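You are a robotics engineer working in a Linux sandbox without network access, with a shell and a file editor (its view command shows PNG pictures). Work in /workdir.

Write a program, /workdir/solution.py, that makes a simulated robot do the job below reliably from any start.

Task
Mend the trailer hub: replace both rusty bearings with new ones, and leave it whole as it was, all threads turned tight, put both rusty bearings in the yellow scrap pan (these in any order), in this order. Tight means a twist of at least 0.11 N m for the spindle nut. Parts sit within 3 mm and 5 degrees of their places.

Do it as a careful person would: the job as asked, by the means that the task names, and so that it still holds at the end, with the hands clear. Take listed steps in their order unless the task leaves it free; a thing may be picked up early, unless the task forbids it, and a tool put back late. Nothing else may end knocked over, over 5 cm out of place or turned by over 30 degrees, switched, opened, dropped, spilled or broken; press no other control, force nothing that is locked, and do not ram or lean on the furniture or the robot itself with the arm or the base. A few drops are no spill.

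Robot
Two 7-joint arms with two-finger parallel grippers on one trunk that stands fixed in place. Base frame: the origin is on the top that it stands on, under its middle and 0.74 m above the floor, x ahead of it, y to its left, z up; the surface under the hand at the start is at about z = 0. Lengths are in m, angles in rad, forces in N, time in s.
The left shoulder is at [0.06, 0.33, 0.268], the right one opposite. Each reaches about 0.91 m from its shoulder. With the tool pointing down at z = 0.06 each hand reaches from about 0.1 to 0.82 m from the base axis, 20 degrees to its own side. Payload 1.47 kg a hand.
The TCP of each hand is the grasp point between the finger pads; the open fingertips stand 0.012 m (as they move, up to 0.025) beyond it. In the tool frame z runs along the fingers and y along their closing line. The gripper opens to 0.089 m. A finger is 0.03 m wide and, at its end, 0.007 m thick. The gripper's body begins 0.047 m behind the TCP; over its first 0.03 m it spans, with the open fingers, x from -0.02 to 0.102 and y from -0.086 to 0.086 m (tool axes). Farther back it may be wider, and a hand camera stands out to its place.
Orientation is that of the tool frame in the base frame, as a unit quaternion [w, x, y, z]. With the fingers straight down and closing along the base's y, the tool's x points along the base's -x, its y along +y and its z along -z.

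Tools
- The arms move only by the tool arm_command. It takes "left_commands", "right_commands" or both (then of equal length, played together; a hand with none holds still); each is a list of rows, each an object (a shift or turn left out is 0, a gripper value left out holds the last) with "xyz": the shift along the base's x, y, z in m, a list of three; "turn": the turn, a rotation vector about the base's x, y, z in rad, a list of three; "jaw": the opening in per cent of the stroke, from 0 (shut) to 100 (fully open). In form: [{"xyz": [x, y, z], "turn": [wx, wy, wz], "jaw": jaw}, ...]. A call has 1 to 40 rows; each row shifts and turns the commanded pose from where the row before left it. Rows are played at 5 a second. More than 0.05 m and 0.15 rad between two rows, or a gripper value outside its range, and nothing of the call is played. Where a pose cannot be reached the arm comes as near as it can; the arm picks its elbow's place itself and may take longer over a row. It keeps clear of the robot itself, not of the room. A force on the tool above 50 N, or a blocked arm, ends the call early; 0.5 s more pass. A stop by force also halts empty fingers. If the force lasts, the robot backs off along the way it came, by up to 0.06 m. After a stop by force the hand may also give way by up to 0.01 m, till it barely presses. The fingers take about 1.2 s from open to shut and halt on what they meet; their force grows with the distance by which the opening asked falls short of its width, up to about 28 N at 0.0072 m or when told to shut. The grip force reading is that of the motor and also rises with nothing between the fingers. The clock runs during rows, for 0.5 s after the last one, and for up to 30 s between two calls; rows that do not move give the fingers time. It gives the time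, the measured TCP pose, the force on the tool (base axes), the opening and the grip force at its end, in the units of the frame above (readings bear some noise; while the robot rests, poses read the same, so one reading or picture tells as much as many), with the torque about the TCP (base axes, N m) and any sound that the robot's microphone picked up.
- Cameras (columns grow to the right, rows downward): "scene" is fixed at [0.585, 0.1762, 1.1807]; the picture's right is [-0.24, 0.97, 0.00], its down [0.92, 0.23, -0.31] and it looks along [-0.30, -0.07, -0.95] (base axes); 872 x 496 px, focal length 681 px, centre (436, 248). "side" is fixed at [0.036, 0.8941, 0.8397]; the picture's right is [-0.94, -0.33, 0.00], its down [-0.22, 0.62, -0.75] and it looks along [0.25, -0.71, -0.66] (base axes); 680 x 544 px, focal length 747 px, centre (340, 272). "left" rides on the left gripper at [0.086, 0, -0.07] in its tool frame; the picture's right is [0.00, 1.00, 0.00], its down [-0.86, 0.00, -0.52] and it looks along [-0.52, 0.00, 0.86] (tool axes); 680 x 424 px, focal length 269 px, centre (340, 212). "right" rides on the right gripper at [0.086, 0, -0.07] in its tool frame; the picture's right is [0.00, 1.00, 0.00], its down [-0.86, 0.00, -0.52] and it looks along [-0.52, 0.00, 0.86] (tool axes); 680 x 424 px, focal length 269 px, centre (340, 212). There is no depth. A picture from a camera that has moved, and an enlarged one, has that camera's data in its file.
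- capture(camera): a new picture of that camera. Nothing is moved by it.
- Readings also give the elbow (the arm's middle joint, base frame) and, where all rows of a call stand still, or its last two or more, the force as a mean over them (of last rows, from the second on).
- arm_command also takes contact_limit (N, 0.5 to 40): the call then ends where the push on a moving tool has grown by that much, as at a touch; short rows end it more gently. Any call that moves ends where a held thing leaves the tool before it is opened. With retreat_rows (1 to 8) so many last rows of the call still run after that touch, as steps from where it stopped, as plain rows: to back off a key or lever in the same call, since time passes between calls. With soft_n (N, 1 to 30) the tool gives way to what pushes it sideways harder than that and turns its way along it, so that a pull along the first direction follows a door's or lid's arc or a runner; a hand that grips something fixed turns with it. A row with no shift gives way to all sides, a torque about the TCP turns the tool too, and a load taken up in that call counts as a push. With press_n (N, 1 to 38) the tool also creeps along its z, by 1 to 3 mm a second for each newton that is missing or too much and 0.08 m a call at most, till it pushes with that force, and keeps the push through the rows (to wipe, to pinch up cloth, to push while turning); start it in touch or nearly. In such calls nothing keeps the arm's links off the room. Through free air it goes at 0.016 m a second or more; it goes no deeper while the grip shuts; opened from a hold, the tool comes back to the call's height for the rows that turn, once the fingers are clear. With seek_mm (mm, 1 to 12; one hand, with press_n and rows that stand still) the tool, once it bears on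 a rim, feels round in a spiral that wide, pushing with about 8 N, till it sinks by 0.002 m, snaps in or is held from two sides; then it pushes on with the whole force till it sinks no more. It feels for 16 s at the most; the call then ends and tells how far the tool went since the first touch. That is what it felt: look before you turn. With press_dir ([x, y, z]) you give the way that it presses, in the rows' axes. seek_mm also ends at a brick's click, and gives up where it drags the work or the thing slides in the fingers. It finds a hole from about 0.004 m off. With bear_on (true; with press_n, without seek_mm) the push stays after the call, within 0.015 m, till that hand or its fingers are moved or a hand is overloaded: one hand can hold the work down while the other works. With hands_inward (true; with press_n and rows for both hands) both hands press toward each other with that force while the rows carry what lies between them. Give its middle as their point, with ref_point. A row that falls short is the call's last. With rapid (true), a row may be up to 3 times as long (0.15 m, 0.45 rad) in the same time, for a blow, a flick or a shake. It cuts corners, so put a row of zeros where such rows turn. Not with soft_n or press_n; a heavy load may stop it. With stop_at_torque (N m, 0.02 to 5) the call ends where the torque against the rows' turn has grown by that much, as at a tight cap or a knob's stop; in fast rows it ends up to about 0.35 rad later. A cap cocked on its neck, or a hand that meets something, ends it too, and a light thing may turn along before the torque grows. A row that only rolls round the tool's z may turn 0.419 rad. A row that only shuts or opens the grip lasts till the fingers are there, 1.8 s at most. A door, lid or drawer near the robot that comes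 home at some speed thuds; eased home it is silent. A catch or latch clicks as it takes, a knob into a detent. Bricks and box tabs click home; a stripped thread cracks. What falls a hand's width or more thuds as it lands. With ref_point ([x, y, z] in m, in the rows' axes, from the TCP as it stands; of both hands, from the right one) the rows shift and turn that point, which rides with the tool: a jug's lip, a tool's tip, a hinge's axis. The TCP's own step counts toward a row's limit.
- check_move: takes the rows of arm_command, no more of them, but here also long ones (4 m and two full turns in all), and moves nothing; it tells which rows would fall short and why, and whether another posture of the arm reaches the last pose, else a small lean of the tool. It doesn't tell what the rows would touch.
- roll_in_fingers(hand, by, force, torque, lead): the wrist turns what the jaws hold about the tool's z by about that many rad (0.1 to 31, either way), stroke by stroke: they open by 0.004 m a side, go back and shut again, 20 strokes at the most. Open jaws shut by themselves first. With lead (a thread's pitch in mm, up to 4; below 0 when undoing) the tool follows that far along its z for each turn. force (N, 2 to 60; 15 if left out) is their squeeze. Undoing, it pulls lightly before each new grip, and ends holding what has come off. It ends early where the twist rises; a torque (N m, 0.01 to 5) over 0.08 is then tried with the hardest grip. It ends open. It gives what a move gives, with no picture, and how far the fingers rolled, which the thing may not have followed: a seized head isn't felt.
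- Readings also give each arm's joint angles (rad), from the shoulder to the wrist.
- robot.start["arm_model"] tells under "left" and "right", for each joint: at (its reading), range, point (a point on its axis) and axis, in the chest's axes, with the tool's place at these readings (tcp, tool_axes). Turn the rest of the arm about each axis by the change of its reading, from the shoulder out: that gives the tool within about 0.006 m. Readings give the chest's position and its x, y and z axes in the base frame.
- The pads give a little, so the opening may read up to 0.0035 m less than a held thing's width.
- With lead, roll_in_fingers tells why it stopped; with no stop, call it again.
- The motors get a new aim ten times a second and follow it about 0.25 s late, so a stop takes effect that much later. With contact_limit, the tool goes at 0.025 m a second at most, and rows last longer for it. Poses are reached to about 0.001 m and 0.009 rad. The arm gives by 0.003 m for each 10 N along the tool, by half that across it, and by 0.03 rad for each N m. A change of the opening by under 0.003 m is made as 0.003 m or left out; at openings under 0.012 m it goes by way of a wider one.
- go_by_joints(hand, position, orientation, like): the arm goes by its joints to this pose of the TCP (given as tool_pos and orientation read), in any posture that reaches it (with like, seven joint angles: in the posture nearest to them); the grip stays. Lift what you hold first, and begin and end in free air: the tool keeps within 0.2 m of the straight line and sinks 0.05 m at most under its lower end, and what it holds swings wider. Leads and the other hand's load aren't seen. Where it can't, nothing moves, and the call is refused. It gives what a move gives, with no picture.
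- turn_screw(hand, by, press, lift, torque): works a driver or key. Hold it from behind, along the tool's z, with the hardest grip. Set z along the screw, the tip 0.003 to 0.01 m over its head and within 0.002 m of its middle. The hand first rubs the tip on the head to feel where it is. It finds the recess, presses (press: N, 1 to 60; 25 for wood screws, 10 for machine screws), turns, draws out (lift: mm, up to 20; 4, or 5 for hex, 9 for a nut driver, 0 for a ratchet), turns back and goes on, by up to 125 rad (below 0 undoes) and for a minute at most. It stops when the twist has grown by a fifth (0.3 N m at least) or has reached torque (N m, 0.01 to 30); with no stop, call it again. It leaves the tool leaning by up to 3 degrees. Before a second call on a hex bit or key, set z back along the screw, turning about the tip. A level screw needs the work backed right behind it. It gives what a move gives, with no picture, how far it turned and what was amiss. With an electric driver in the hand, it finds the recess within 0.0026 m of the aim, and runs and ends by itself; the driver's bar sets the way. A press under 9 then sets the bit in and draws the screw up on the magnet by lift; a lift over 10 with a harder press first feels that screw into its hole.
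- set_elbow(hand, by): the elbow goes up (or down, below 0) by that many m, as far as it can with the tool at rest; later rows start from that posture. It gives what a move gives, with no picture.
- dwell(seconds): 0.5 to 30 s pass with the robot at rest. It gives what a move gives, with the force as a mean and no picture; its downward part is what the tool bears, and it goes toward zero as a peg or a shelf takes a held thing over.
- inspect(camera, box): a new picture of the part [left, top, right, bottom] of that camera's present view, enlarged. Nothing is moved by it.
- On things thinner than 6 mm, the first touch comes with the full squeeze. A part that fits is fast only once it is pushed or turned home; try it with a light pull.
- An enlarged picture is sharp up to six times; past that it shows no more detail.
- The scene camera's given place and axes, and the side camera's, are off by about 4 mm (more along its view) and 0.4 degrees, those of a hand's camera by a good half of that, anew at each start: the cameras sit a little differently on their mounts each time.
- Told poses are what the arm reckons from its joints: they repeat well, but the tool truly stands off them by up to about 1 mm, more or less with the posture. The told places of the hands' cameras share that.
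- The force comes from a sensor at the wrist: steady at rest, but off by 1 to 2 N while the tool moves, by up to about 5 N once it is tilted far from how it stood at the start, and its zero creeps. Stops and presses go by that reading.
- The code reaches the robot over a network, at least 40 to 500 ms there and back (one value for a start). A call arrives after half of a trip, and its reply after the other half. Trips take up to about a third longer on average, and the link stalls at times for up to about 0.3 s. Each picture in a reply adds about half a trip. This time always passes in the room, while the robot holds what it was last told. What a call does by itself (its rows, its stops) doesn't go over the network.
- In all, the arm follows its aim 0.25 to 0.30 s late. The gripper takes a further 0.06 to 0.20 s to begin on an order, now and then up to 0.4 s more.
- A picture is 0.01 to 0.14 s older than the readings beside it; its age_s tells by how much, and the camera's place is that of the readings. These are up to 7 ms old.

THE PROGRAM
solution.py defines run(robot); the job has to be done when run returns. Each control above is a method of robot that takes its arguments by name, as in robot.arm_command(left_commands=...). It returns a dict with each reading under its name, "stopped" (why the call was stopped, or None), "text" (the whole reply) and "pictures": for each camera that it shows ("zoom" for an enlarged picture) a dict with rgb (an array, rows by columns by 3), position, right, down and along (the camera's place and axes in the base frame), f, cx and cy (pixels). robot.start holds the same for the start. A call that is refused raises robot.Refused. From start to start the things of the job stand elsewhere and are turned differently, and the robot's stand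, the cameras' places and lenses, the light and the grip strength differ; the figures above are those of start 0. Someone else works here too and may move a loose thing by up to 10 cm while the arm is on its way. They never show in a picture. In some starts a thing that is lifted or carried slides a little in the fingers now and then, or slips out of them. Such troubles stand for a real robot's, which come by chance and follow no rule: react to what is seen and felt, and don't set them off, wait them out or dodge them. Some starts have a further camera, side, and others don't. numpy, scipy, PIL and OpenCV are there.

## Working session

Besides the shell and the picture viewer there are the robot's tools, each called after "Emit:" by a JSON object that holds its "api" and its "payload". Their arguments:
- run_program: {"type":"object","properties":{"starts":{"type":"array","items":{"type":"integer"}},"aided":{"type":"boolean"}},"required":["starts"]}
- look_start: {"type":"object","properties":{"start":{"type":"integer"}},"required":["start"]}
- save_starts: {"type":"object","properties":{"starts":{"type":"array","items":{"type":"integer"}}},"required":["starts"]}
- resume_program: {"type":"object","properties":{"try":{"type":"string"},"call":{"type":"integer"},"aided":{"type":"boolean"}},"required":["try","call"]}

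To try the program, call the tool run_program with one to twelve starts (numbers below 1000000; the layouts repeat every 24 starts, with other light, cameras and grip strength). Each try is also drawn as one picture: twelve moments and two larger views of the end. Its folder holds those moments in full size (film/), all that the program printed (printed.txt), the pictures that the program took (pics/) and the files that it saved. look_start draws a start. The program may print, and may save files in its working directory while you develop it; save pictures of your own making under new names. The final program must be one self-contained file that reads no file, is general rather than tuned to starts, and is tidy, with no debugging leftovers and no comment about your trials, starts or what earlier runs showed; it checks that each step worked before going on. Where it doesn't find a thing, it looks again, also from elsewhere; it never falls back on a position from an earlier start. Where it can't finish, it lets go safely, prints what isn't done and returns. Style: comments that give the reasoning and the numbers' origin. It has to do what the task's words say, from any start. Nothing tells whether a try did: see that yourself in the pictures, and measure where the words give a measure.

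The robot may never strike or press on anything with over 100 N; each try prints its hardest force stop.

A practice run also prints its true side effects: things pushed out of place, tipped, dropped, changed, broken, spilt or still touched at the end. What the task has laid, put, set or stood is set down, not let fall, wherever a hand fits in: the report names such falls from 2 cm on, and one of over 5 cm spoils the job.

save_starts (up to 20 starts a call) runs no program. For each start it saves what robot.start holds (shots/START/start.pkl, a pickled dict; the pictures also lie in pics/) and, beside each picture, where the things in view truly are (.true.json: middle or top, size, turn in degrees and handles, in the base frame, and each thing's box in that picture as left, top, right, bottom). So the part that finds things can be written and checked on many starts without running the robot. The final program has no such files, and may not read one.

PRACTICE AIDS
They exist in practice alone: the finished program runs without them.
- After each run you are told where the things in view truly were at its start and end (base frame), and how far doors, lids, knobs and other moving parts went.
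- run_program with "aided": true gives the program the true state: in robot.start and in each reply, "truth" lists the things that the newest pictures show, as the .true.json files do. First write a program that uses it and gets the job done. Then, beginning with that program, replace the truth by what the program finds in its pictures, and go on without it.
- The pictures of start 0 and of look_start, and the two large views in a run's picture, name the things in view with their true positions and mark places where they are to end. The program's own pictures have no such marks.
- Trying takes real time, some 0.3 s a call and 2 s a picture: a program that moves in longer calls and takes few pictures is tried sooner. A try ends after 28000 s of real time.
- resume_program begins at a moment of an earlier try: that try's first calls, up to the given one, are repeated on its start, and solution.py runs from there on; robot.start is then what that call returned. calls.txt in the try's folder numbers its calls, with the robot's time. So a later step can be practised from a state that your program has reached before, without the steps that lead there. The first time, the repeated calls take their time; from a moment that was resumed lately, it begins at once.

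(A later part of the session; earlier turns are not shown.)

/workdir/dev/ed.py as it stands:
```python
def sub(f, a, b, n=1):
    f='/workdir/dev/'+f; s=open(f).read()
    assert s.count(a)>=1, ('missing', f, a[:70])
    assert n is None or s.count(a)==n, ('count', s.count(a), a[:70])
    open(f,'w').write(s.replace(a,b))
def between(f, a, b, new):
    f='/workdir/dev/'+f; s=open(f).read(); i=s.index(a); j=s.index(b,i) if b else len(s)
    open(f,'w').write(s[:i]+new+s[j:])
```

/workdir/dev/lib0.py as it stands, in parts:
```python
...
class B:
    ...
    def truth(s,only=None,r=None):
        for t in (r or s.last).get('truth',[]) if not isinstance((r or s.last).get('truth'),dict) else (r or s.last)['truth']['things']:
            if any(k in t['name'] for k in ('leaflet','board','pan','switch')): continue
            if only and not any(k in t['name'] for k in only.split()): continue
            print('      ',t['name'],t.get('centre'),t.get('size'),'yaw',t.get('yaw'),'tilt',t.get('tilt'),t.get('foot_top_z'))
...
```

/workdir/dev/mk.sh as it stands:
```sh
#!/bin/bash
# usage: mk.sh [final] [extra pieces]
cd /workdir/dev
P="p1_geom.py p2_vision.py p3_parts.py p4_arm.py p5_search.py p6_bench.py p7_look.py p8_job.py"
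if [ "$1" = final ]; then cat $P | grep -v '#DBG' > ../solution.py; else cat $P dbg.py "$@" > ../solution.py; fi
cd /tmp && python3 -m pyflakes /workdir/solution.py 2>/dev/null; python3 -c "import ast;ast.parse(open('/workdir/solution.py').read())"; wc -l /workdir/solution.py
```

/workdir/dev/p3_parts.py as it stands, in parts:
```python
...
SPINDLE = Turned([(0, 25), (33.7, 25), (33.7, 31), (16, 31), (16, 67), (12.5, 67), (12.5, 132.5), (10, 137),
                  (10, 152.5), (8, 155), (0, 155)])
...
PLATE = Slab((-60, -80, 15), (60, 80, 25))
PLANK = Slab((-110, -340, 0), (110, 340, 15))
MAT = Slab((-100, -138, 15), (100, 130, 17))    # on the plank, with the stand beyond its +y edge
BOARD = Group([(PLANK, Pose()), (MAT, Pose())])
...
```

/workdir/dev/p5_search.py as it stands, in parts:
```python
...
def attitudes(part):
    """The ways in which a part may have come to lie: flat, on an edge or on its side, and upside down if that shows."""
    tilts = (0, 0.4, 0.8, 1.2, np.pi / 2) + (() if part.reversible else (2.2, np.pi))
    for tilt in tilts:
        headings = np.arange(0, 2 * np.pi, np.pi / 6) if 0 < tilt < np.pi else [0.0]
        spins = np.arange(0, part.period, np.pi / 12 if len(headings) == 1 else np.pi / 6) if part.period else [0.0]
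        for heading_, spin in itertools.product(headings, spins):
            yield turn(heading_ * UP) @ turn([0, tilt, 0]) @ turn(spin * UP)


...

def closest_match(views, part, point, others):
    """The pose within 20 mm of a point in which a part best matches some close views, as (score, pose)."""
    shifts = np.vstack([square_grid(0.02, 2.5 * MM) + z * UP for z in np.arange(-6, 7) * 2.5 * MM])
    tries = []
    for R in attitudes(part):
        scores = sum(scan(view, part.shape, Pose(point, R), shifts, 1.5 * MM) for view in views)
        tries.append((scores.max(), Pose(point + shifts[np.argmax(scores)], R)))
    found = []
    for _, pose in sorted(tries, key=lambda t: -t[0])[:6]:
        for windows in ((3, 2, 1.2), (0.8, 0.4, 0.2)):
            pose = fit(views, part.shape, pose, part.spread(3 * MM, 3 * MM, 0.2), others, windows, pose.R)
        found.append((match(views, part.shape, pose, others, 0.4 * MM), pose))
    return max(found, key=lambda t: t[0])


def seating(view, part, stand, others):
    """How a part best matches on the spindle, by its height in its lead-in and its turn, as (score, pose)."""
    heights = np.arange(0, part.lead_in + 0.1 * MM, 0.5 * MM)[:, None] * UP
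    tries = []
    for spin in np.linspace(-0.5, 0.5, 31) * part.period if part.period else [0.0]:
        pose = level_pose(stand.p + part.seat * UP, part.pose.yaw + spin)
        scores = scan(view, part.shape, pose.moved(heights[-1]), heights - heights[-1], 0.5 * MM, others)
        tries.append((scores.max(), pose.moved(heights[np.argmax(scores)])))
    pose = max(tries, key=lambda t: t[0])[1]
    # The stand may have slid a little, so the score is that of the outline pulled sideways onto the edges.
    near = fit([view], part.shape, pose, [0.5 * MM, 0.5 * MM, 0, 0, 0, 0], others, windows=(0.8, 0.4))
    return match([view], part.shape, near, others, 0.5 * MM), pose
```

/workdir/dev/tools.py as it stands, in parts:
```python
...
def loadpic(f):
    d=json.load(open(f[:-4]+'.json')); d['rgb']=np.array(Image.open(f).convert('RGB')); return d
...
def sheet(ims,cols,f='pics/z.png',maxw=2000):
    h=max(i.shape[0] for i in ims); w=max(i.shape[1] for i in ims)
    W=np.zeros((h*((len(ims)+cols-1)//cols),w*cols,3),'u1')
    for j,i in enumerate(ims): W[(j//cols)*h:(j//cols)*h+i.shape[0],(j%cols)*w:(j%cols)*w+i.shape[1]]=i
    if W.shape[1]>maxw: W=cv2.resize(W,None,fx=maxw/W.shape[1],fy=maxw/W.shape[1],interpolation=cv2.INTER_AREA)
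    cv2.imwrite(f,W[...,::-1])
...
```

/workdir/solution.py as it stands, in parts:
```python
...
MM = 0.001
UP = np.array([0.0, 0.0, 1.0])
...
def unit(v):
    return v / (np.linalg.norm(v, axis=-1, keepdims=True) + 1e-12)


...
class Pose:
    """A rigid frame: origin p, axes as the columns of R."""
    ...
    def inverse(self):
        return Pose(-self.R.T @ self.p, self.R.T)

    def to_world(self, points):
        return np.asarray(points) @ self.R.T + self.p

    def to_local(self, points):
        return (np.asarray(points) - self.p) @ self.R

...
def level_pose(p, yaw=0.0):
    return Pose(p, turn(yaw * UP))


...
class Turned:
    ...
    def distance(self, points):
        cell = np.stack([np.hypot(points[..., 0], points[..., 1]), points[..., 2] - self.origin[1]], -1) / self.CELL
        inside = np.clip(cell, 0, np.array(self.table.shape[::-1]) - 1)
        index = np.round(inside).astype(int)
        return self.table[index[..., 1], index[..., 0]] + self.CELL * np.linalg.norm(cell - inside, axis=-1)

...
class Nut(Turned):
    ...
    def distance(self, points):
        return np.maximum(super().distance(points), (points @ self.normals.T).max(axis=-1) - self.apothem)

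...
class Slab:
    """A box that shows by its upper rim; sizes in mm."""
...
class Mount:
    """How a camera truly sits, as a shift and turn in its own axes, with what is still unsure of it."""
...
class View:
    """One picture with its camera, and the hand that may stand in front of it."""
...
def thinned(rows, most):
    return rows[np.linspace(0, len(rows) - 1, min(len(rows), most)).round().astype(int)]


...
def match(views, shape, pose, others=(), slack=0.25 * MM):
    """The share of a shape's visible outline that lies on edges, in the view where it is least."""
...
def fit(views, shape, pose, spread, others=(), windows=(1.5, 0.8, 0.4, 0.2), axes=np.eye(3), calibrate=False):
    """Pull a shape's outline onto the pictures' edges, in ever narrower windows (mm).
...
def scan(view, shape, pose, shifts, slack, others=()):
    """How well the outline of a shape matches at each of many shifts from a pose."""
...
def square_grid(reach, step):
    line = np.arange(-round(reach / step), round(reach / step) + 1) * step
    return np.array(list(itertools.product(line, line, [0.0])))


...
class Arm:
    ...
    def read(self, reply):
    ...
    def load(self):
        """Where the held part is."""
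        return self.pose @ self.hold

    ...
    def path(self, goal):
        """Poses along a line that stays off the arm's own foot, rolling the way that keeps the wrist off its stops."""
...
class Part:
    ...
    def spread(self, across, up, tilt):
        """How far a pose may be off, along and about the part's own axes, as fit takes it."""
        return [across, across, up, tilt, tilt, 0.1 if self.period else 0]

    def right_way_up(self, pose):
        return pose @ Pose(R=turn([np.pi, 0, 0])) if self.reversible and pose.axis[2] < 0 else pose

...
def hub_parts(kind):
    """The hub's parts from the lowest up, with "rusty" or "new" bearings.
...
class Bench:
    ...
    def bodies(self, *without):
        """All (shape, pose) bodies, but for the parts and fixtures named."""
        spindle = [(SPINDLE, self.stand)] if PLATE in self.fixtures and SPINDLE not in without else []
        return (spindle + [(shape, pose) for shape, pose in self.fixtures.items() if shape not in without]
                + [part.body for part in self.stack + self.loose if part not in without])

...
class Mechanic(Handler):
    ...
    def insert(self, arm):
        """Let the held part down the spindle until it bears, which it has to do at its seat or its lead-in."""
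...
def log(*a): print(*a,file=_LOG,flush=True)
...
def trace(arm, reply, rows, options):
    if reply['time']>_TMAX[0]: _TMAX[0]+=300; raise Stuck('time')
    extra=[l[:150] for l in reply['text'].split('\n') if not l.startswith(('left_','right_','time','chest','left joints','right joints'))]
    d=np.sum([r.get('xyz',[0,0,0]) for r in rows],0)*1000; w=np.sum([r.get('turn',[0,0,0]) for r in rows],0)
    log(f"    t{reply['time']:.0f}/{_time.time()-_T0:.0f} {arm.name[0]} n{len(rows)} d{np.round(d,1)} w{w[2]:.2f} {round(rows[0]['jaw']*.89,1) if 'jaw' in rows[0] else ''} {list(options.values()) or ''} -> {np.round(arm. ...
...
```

View /workdir/runs/032_start71/film.png

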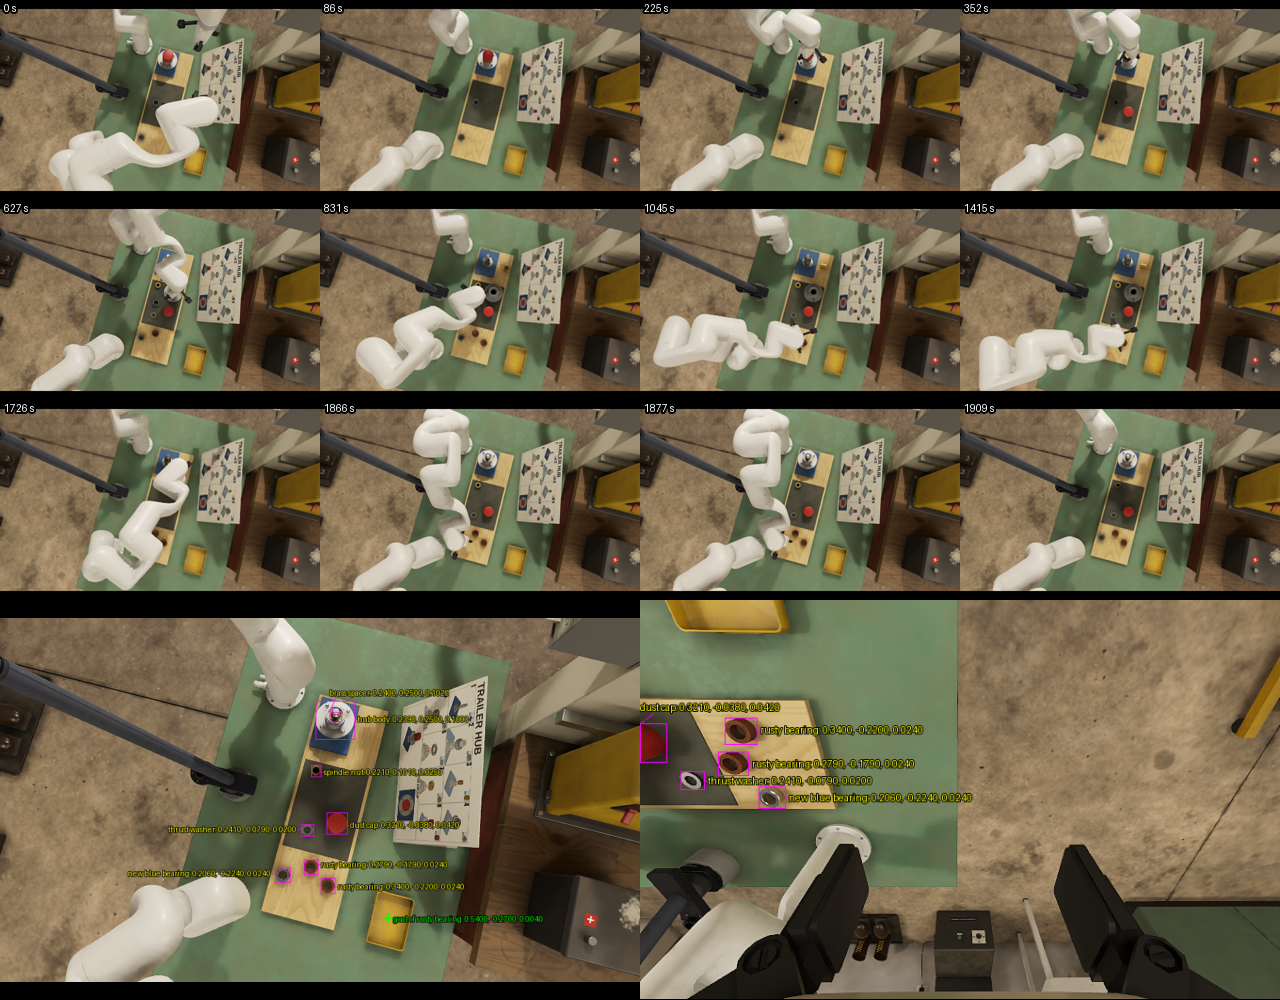

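```bash
cd /workdir; cp -r dev dev_old_2030; cat > /tmp/e4.py <<'EOF'
import sys; sys.path.insert(0,'/workdir/dev')
from ed import *
f='p3_parts.py'
sub(f,'PLANK = Slab((-110, -340, 0), (110, 340, 15))','PLANK = Slab((-110, -340, -30), (110, 340, 15))    # reaching down into the table, as nothing gets under it')
f='p5_search.py'
sub(f,"(() if part.reversible else (2.2, np.pi))","(() if part.reversible else (2.2, 2.7, np.pi))")
between(f,'def closest_match(','def seating(','''def loose_match(views, shape, pose, others):
    """The match of an outline that may give a little in each view: the told poses are off by 1 mm, each its own way."""
    nearest = [fit([view], shape, pose, [1 * MM] * 3 + [0.01] * 3, others, (1.2, 0.8, 0.4)) for view in views]
    return min(match([view], shape, near, others, 0.4 * MM) for view, near in zip(views, nearest))


def support(shape, pose, others):
    """How far a shape is from resting on the table or on other bodies; below 0 it is sunk into them."""
    points = pose.to_world(thinned(shape.surface, 1500))
    return min([points[:, 2].min()] + [other.distance(place.to_local(points)).min() for other, place in others])


def closest_match(views, part, point, others):
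    """The pose near a point in which a part best matches some close views, as (score, pose)."""
    step = max(2.5 * MM, part.shape.radius / 12)
    shifts = np.vstack([square_grid(10 * step, step) + z * UP for z in np.arange(-6, 7) * step])
    tries = []
    for R in attitudes(part):
        scores = sum(scan(view, part.shape, Pose(point, R), shifts, 0.6 * step) for view in views)
        tries.append((scores.max(), Pose(point + shifts[np.argmax(scores)], R)))
    found, tilts = [], []
    for rank, (_, pose) in enumerate(sorted(tries, key=lambda t: -t[0])):
        # The best of every tilt is followed up too: a cap upside down looks much like one that stands.
        if rank < 6 or round(pose.tilt, 1) not in tilts:
            tilts.append(round(pose.tilt, 1))
            for windows in ((1.2 * step / MM, 2, 1.2), (1.2, 0.8)):
                pose = fit(views, part.shape, pose, part.spread(step, step, 0.2), others, windows, pose.R)
            # Heights are seen to some 2 mm. Beyond that, what floats or is sunk loses 0.06 of its score for each mm.
            doubt = 60 * max(abs(min(support(part.shape, pose, others), 6 * MM)) - 2 * MM, 0)
            found.append((loose_match(views, part.shape, pose, others) - doubt, pose))
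    return max(found, key=lambda t: t[0])


''')
EOF
python3 /tmp/e4.py; dev/mk.sh; cat > dev/replay.py <<'EOF'
# offline: rebuild the two views before each EXAMINED line of a run
import re,os,subprocess
def nums(s): return np.array([float(x) for x in s.replace(',',' ').split()])
CAM=Pose([0.086,0,-0.07],np.column_stack([[0,1,0],unit(np.array([-0.8572,0,-0.5149])),unit(np.array([-0.5149,0,0.8572]))]))
def pics_of(run):
    ts=[float(l.split()[1]) for l in open(f'/workdir/runs/{run}/calls.txt') if l.split()[3] in('inspect','capture')]
    fs=sorted([f for f in os.listdir(f'/workdir/runs/{run}/pics') if f.endswith('png') and not f.startswith('000')],key=lambda f:int(f.split('_')[0]))
    return [(t,f'/workdir/runs/{run}/pics/'+f) for t,f in zip(ts,fs)]
def examines(run):
    P=pics_of(run); mounts={}; out=[]; moves=[]; bodies={}; truth={}
    for l in open(f'/workdir/runs/{run}/trace.txt'):
        m=re.match(r'CALIBRATED (\w+) \[(.*?)\] (\S+) \[(.*?)\]',l)
        if m:
            M=Mount(.0025,.005); M.error=nums(m[4])/1000; mounts[m[1][0]]=M
            p=nums(m[2])/1000; p[2]=0
            if m[1]=='right': bodies[BOARD]=level_pose(p,0)
            else: bodies[PLATE]=Pose(p); bodies[SPINDLE]=Pose(p)
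        m=re.match(r'HOLD dust cap \[(.*?)\]',l)
        if m and 'cap' not in bodies: 
            M=Mount(.0025,.005); M.error=mounts['l'].error.copy(); M.error[0]-=nums(m[1])[1]/1000; mounts['l']=M; bodies['cap']=None
        m=re.match(r'    t(\d+)/\d+ (\w) .* w([\d.]+) j',l)
        if m: moves.append((int(m[1]),m[2],float(m[3])/1000))
        m=re.match(r'\s+TRUTH (.*) \(([^)]*)\) (\S+) (\S+)',l)
        if m: truth.setdefault(m[1],[]).append((nums(m[2]),float(m[4]) if m[4]!='None' else 0))
        m=re.match(r'EXAMINED (.*?) \[(.*?)\] \[(.*?)\] tilt (\S+) score (\S+)',l)
        if m:
            fs=[(t,f) for t,f in P if t<=moves[-1][0]+1.9 and f.endswith('zoom.png') and json.load(open(f[:-4]+'.json'))['position'][2]<0.6][-2:]
            views=[]
            for t,f in fs:
                mv=[x for x in moves if x[0]<=t+0.5][-1]; pic=loadpic(f); v=View(pic,mounts[mv[1]])
                v.tool=v.told@CAM.inverse(); v.width=mv[2]; views.append(v)
            name=m[1]; key={'spacer':'brass spacer','washer':'thrust washer'}.get(name,name)
            if 'bearing' in name: key='rusty bearing' if 'rusty' in name else 'new blue bearing'
            pt=nums(m[2])/1000; T=[t for t in truth.get(key,[])[-(6 if 'bearing' in name else 1):]]
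            T=min(T[::-1],key=lambda t:np.linalg.norm(t[0]-pt)) if T else (np.zeros(3),0)
            out.append(dict(run=run,name=name,point=pt,old=(nums(m[3])/1000,float(m[4]),float(m[5])),views=views,truth=T,others=[(k,v) for k,v in bodies.items() if k!='cap'],files=[f for _,f in fs]))
    return out
PARTS={p.name:p for k in('rusty','new') for p in hub_parts(k)}
EOF
cat > /tmp/t20.py <<'EOF'
import os,time; os.chdir('/tmp')
exec(open('/workdir/solution.py').read()); exec(open('/workdir/dev/tools.py').read()); exec(open('/workdir/dev/replay.py').read())
for run in sys.argv[1:]:
    seen=[]
    for e in examines(run):
        if any(n==e['name'] and np.linalg.norm(p-e['point'])<0.012 for n,p in seen): continue
        seen.append((e['name'],e['point']))
        t0=time.time(); part=PARTS[e['name']]; s,p=closest_match(e['views'],part,e['point'],e['others']); p=part.right_way_up(p)
        true=np.linalg.norm(e['truth'][0]-e['point'])<0.035
        print(run[-2:],f"{e['name']:20s}",'TRUE ' if true else 'false',f"old {e['old'][2]:.2f} new {s:.2f}",'err',np.round((p.p-e['truth'][0])*1000,1) if true else np.round(p.p*1000),'tilt',round(np.degrees(p.tilt)),e['truth'][1] if true else '','sup',round(support(part.shape,p,e['others'])*1000,1),f'{time.time()-t0:.0f}s',flush=True)
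EOF
(timeout 560 python3 /tmp/t20.py 032_start{54,61,66,68,52,59} > /tmp/o1.txt 2>&1 & timeout 560 python3 /tmp/t20.py 032_start{71,53,51,63,65,70} > /tmp/o2.txt 2>&1; wait); cat /tmp/o1.txt /tmp/o2.txt
```

```text
1917 /workdir/solution.py
54 new inner bearing    TRUE  old 0.82 new 0.82 err [0.5 0.3 0.3] tilt 0 0.0 sup 0.2 9s
54 new outer bearing    TRUE  old 0.77 new 0.79 err [0.4 0.5 0.6] tilt 0 0.0 sup 0.5 8s
54 new outer bearing    TRUE  old 0.64 new 0.76 err [0.7 1.  0.6] tilt 0 0.0 sup 0.4 8s
54 rusty outer bearing  TRUE  old 0.27 new 0.76 err [ 0.1  1.  -0.3] tilt 1 0.0 sup -0.5 9s
54 rusty outer bearing  TRUE  old 0.82 new 0.66 err [0.7 0.7 1.1] tilt 1 0.0 sup 4.9 9s
54 rusty outer bearing  false old 0.05 new 0.09 err [ 508. -335.   24.] tilt 75  sup 2.2 9s
54 rusty outer bearing  false old 0.08 new -0.10 err [373. 116.  32.] tilt 73  sup -4.9 8s
54 rusty outer bearing  false old 0.07 new -0.30 err [374. 117.  29.] tilt 71  sup -8.1 8s
54 rusty outer bearing  false old 0.10 new -0.20 err [382. 132.  56.] tilt 79  sup 17.6 9s
54 rusty outer bearing  false old 0.06 new 0.01 err [291. 194.  44.] tilt 87  sup -1.8 12s
54 rusty outer bearing  false old 0.16 new -0.19 err [ 218. -347.   45.] tilt 86  sup 9.0 10s
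54 rusty outer bearing  false old 0.09 new -0.59 err [186. 154.  23.] tilt 62  sup -13.0 13s
54 rusty outer bearing  false old 0.06 new 0.04 err [294. 297.  46.] tilt 84  sup -0.0 13s
54 rusty outer bearing  false old 0.04 new -0.01 err [239. 286.  49.] tilt 41  sup -2.0 11s
54 rusty outer bearing  false old 0.05 new -0.23 err [372. 309.  47.] tilt 84  sup 10.4 12s
54 rusty outer bearing  false old 0.07 new 0.04 err [204. 317.  46.] tilt 55  sup -0.8 13s
54 rusty outer bearing  false old 0.79 new 0.63 err [ 541. -238.   14.] tilt 0  sup 4.9 14s
54 rusty outer bearing  false old 0.05 new 0.01 err [465. 239.  21.] tilt 87  sup 0.5 11s
54 rusty outer bearing  false old 0.06 new -0.14 err [196. 174.  50.] tilt 39  sup 5.4 11s
54 rusty outer bearing  false old 0.21 new 0.06 err [604.  -3.  18.] tilt 89  sup -2.2 12s
54 rusty outer bearing  false old 0.03 new -0.14 err [61. -4. 25.] tilt 46  sup 5.1 15s
54 rusty outer bearing  false old 0.33 new -0.20 err [ 357. -150.   48.] tilt 84  sup 11.6 17s
54 rusty outer bearing  false old 0.01 new 0.00 err [ 171. -504.   10.] tilt 3  sup -0.3 11s
54 rusty outer bearing  false old 0.00 new 0.00 err [ 130. -525.   21.] tilt 87  sup -0.0 14s
54 rusty outer bearing  false old 0.07 new -0.41 err [ 186. -124.   27.] tilt 69  sup -10.1 12s
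54 rusty outer bearing  false old 0.06 new -0.33 err [ 379. -341.   27.] tilt 67  sup -7.1 12s
61 new inner bearing    TRUE  old 0.80 new 0.81 err [1.3 0.  0.4] tilt 0 0.0 sup 0.4 15s
61 new outer bearing    TRUE  old 0.77 new 0.79 err [1.4 0.  0.5] tilt 0 0.0 sup 0.5 16s
61 new inner bearing    TRUE  old 0.40 new 0.73 err [-0.5 -0.5 -0.5] tilt 14 14.0 sup 1.1 13s
61 spacer               TRUE  old 0.23 new 0.78 err [-1.1 -0.   0.2] tilt 0 0.0 sup 0.1 10s
61 spacer               false old 0.13 new 0.10 err [207. 153.  38.] tilt 20  sup 1.8 9s
61 spacer               false old 0.16 new -0.06 err [270. 280.  68.] tilt 39  sup 7.8 10s
61 spacer               false old 0.13 new 0.10 err [204. 149.  30.] tilt 87  sup -1.5 10s
61 spacer               false old 0.18 new 0.04 err [293. 180.  45.] tilt 25  sup -1.8 9s
61 spacer               false old 0.47 new 0.05 err [320. -60.  31.] tilt 75  sup -3.9 10s
61 spacer               false old 0.03 new 0.04 err [336. 130.  39.] tilt 11  sup 2.5 9s
61 spacer               false old 0.05 new 0.06 err [378. 324.  35.] tilt 22  sup -2.1 11s
61 spacer               false old 0.08 new 0.02 err [283. 295.  46.] tilt 12  sup 1.2 10s
61 spacer               false old 0.52 new -0.03 err [222. -83.  18.] tilt 1  sup -14.1 9s
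61 spacer               false old 0.02 new 0.05 err [209. 169.  45.] tilt 14  sup 1.9 8s
61 spacer               false old 0.09 new 0.13 err [218. 306.  48.] tilt 53  sup 0.0 11s
61 spacer               false old 0.14 new -0.16 err [ 378. -133.   46.] tilt 68  sup 7.7 14s
61 spacer               false old 0.14 new 0.07 err [ 502. -213.   21.] tilt 81  sup 2.7 11s
61 spacer               false old 0.80 new 0.23 err [ 204. -344.   27.] tilt 77  sup -2.8 12s
61 spacer               false old 0.06 new 0.20 err [ 502. -328.   17.] tilt 88  sup 0.9 10s
61 spacer               false old -0.00 new -0.02 err [ 354. -325.   32.] tilt 6  sup -1.5 10s
61 spacer               TRUE  old 0.61 new 0.79 err [-0.6  0.3  0. ] tilt 0 0.0 sup -0.1 11s
61 rusty outer bearing  TRUE  old 0.27 new 0.80 err [-0.1 -0.1  0.4] tilt 0 0.0 sup 0.3 13s
61 rusty outer bearing  false old 0.08 new -0.06 err [ 506. -332.   18.] tilt 67  sup -3.9 12s
71 new inner bearing    TRUE  old 0.70 new 0.71 err [-0.1  1.2  0.5] tilt 0 0.0 sup 0.5 9s
71 new outer bearing    TRUE  old 0.65 new 0.66 err [-0.3  1.1  0.4] tilt 0 0.0 sup 0.2 10s
71 new outer bearing    TRUE  old 0.71 new 0.71 err [0.1 1.6 0.5] tilt 1 0.0 sup 0.4 9s
71 spacer               false old 0.06 new 0.00 err [210. 174.  45.] tilt 68  sup 0.9 7s
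71 spacer               false old 0.03 new -0.13 err [283. 283.  59.] tilt 9  sup 12.3 6s
71 spacer               false old 0.77 new 0.09 err [ 276. -170.   40.] tilt 54  sup 2.3 5s
71 spacer               false old 0.77 new 0.20 err [ 346. -224.   35.] tilt 59  sup -2.2 5s
71 spacer               false old 0.78 new -0.11 err [ 279. -178.   17.] tilt 1  sup -15.6 6s
71 spacer               false old 0.14 new -0.10 err [227. 181.  35.] tilt 61  sup -5.0 5s
71 spacer               false old 0.08 new -0.38 err [286. 310.  25.] tilt 75  sup -9.7 8s
71 spacer               false old 0.11 new -0.01 err [247. 316.  45.] tilt 9  sup 0.5 8s
71 spacer               false old 0.07 new 0.07 err [189. 167.  44.] tilt 71  sup 0.2 11s
71 spacer               false old 0.14 new 0.12 err [205. 151.  35.] tilt 20  sup -1.8 9s
71 spacer               false old 0.06 new 0.03 err [220. 345.  42.] tilt 17  sup 0.1 9s
71 spacer               false old 0.72 new 0.02 err [ 346. -225.   34.] tilt 44  sup -4.6 11s
71 spacer               false old 0.75 new 0.03 err [ 213. -127.   35.] tilt 15  sup -1.0 9s
71 spacer               false old 0.53 new 0.16 err [ 214. -220.   37.] tilt 66  sup 0.3 11s
71 spacer               TRUE  old 0.59 new 0.68 err [ 1.5 -1.2  0.4] tilt 89 90.0 sup 0.2 12s
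71 hub body             TRUE  old 0.38 new 0.39 err [-0.7  1.5  0.6] tilt 0 0.0 sup 0.5 42s
53 new inner bearing    TRUE  old 0.63 new 0.64 err [1.  0.1 0. ] tilt 46 46.0 sup -0.3 9s
53 new outer bearing    TRUE  old 0.78 new 0.78 err [-0.8  0.1 -0.6] tilt 0 0.0 sup -0.8 12s
53 hub body             TRUE  old 0.46 new 0.47 err [ 1.3 -0.9  0.3] tilt 126 126.0 sup -0.1 44s
53 spacer               TRUE  old 0.36 new 0.79 err [-0.6  0.2  0.1] tilt 0 0.0 sup 0.1 13s
51 new inner bearing    TRUE  old 0.80 new 0.80 err [-1.3 -0.2 -0.2] tilt 1 0.0 sup -0.4 14s
51 new outer bearing    false old 0.07 new 0.02 err [213. 258.  43.] tilt 20  sup 2.9 11s
51 new outer bearing    TRUE  old 0.80 new 0.81 err [-0.3  0.2  0.1] tilt 38 38.0 sup -0.6 12s
51 dust cap             TRUE  old 0.58 new 0.71 err [-0.9 -0.1  0.7] tilt 0 0.0 sup 0.5 17s
51 rusty outer bearing  TRUE  old 0.30 new 0.71 err [-0.3  1.   0.4] tilt 1 180.0 sup 0.2 13s
51 rusty outer bearing  false old 0.73 new 0.74 err [235. 120.  25.] tilt 0  sup -0.8 13s
51 rusty outer bearing  false old 0.03 new -0.16 err [290. 282.  31.] tilt 90  sup -5.0 16s
51 rusty outer bearing  false old 0.82 new 0.80 err [ 301. -251.   19.] tilt 37  sup -0.5 16s
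51 rusty outer bearing  false old 0.16 new 0.06 err [215. -15.  35.] tilt 71  sup -1.9 16s
51 rusty outer bearing  false old 0.37 new -0.43 err [378. 434.  24.] tilt 82  sup -10.5 12s
51 rusty outer bearing  false old 0.10 new 0.04 err [196. 431.  47.] tilt 80  sup 0.7 10s
51 rusty outer bearing  false old 0.08 new 0.02 err [302. 401.  44.] tilt 69  sup -1.9 10s
51 rusty outer bearing  false old 0.06 new -0.19 err [378. 228.  55.] tilt 73  sup 16.4 15s
51 rusty outer bearing  false old 0.06 new -0.45 err [363. 225.  26.] tilt 66  sup -10.6 13s
51 rusty outer bearing  false old 0.12 new 0.08 err [ 586. -115.   19.] tilt 85  sup -1.9 13s
51 rusty outer bearing  false old 0.39 new -0.29 err [362. -25.  27.] tilt 63  sup -9.8 10s
51 rusty outer bearing  false old 0.01 new -0.25 err [555. 101.  27.] tilt 79  sup 5.7 12s
51 rusty outer bearing  false old 0.04 new -0.03 err [ 182. -247.   30.] tilt 85  sup -2.4 12s
51 rusty outer bearing  false old 0.02 new -0.21 err [201. 392.  55.] tilt 41  sup 10.3 14s
51 rusty outer bearing  false old 0.12 new -0.10 err [452. 438.  26.] tilt 53  sup 5.0 14s
51 rusty outer bearing  false old 0.37 new -0.14 err [592.  26.  29.] tilt 80  sup 7.5 11s
```

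```bash
cd /workdir; cp solution.py /tmp/sol_snapshot.py; sed 's#/workdir/solution.py#/tmp/sol_snapshot.py#; s#^        t0=time.time(); part#        if np.linalg.norm(e["truth"][0]-e["point"])>0.035 or "new" in e["name"]: continue\n        t0=time.time(); part#' /tmp/t20.py > /tmp/t21.py; timeout 500 python3 /tmp/t21.py 032_start{66,68,52,59,51,65,70} > /tmp/o1.txt 2>&1 &
cat > /tmp/t22.py <<'EOF'
import os,time; os.chdir('/tmp')
exec(open('/workdir/solution.py').read()); exec(open('/workdir/dev/tools.py').read()); exec(open('/workdir/dev/replay.py').read())
ims=[]
for run,t1 in (('032_start52',700),('032_start68',1300),('032_start71',1000),('032_start61',1500)):
    P=[(t,f) for t,f in pics_of(run) if f.endswith('scene.png')]
    a=loadpic(P[0][1])['rgb']; b=loadpic(min(P,key=lambda p:abs(p[0]-t1))[1])['rgb']
    A,B=[np.log(cv2.blur(x,(3,3)).astype('f4')+20) for x in (a,b)]
    d=B-A; d-=np.median(d,axis=(0,1)); lum=d.mean(2); chroma=np.linalg.norm(d-lum[...,None],axis=2)
    m=np.dstack([chroma>0.12,lum>0.3,lum<-0.5]).astype('u1')*255
    ims+= [b,m]
sheet(ims,2,'/workdir/pics/z.png')
EOF
python3 /tmp/t22.py; wait; cat /tmp/o1.txt
```

```text
66 dust cap             TRUE  old 0.64 new 0.68 err [1.4 0.6 0.7] tilt 180 180.0 sup 0.7 11s
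66 dust cap             TRUE  old 0.49 new 0.60 err [ 1.5 -0.3  0.5] tilt 179 180.0 sup 0.5 12s
68 spindle nut          TRUE  old 0.27 new 0.67 err [ 0.6  0.1 -0.4] tilt 89 90.0 sup -1.0 12s
68 spacer               TRUE  old 0.26 new 0.80 err [-0.8 -0.5 -0.2] tilt 0 0.0 sup -0.3 7s
52 dust cap             TRUE  old 0.49 new 0.49 err [-0.4 -0.6  0.6] tilt 90 90.0 sup 1.2 10s
52 spacer               TRUE  old 0.65 new 0.74 err [-0.2  0.4 -1.1] tilt 65 65.0 sup -0.2 6s
52 rusty inner bearing  TRUE  old 0.83 new 0.84 err [-0.7 -1.   0.6] tilt 1 0.0 sup 0.3 8s
59 spacer               TRUE  old 0.83 new 0.85 err [-0.9  0.  -0.3] tilt 39 39.0 sup -0.5 7s
51 dust cap             TRUE  old 0.58 new 0.71 err [-0.9 -0.1  0.7] tilt 0 0.0 sup 0.5 12s
51 rusty outer bearing  TRUE  old 0.30 new 0.71 err [-0.3  1.   0.4] tilt 1 180.0 sup 0.2 9s
51 hub body             TRUE  old 0.24 new 0.42 err [-0.1  1.7 -1.3] tilt 127 126.0 sup -1.0 30s
65 spacer               TRUE  old 0.61 new 0.81 err [-0.4 -0.2 -0.2] tilt 0 0.0 sup 1.7 7s
65 hub body             TRUE  old 0.48 new 0.54 err [-0.   0.9  0.1] tilt 0 0.0 sup -0.1 30s
65 rusty inner bearing  TRUE  old 0.72 new 0.65 err [-0.2 -1.  -0.1] tilt 1 0.0 sup 3.7 9s
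70 rusty inner bearing  TRUE  old 0.81 new 0.72 err [1.3 0.7 0.4] tilt 0 0.0 sup 4.2 9s
```

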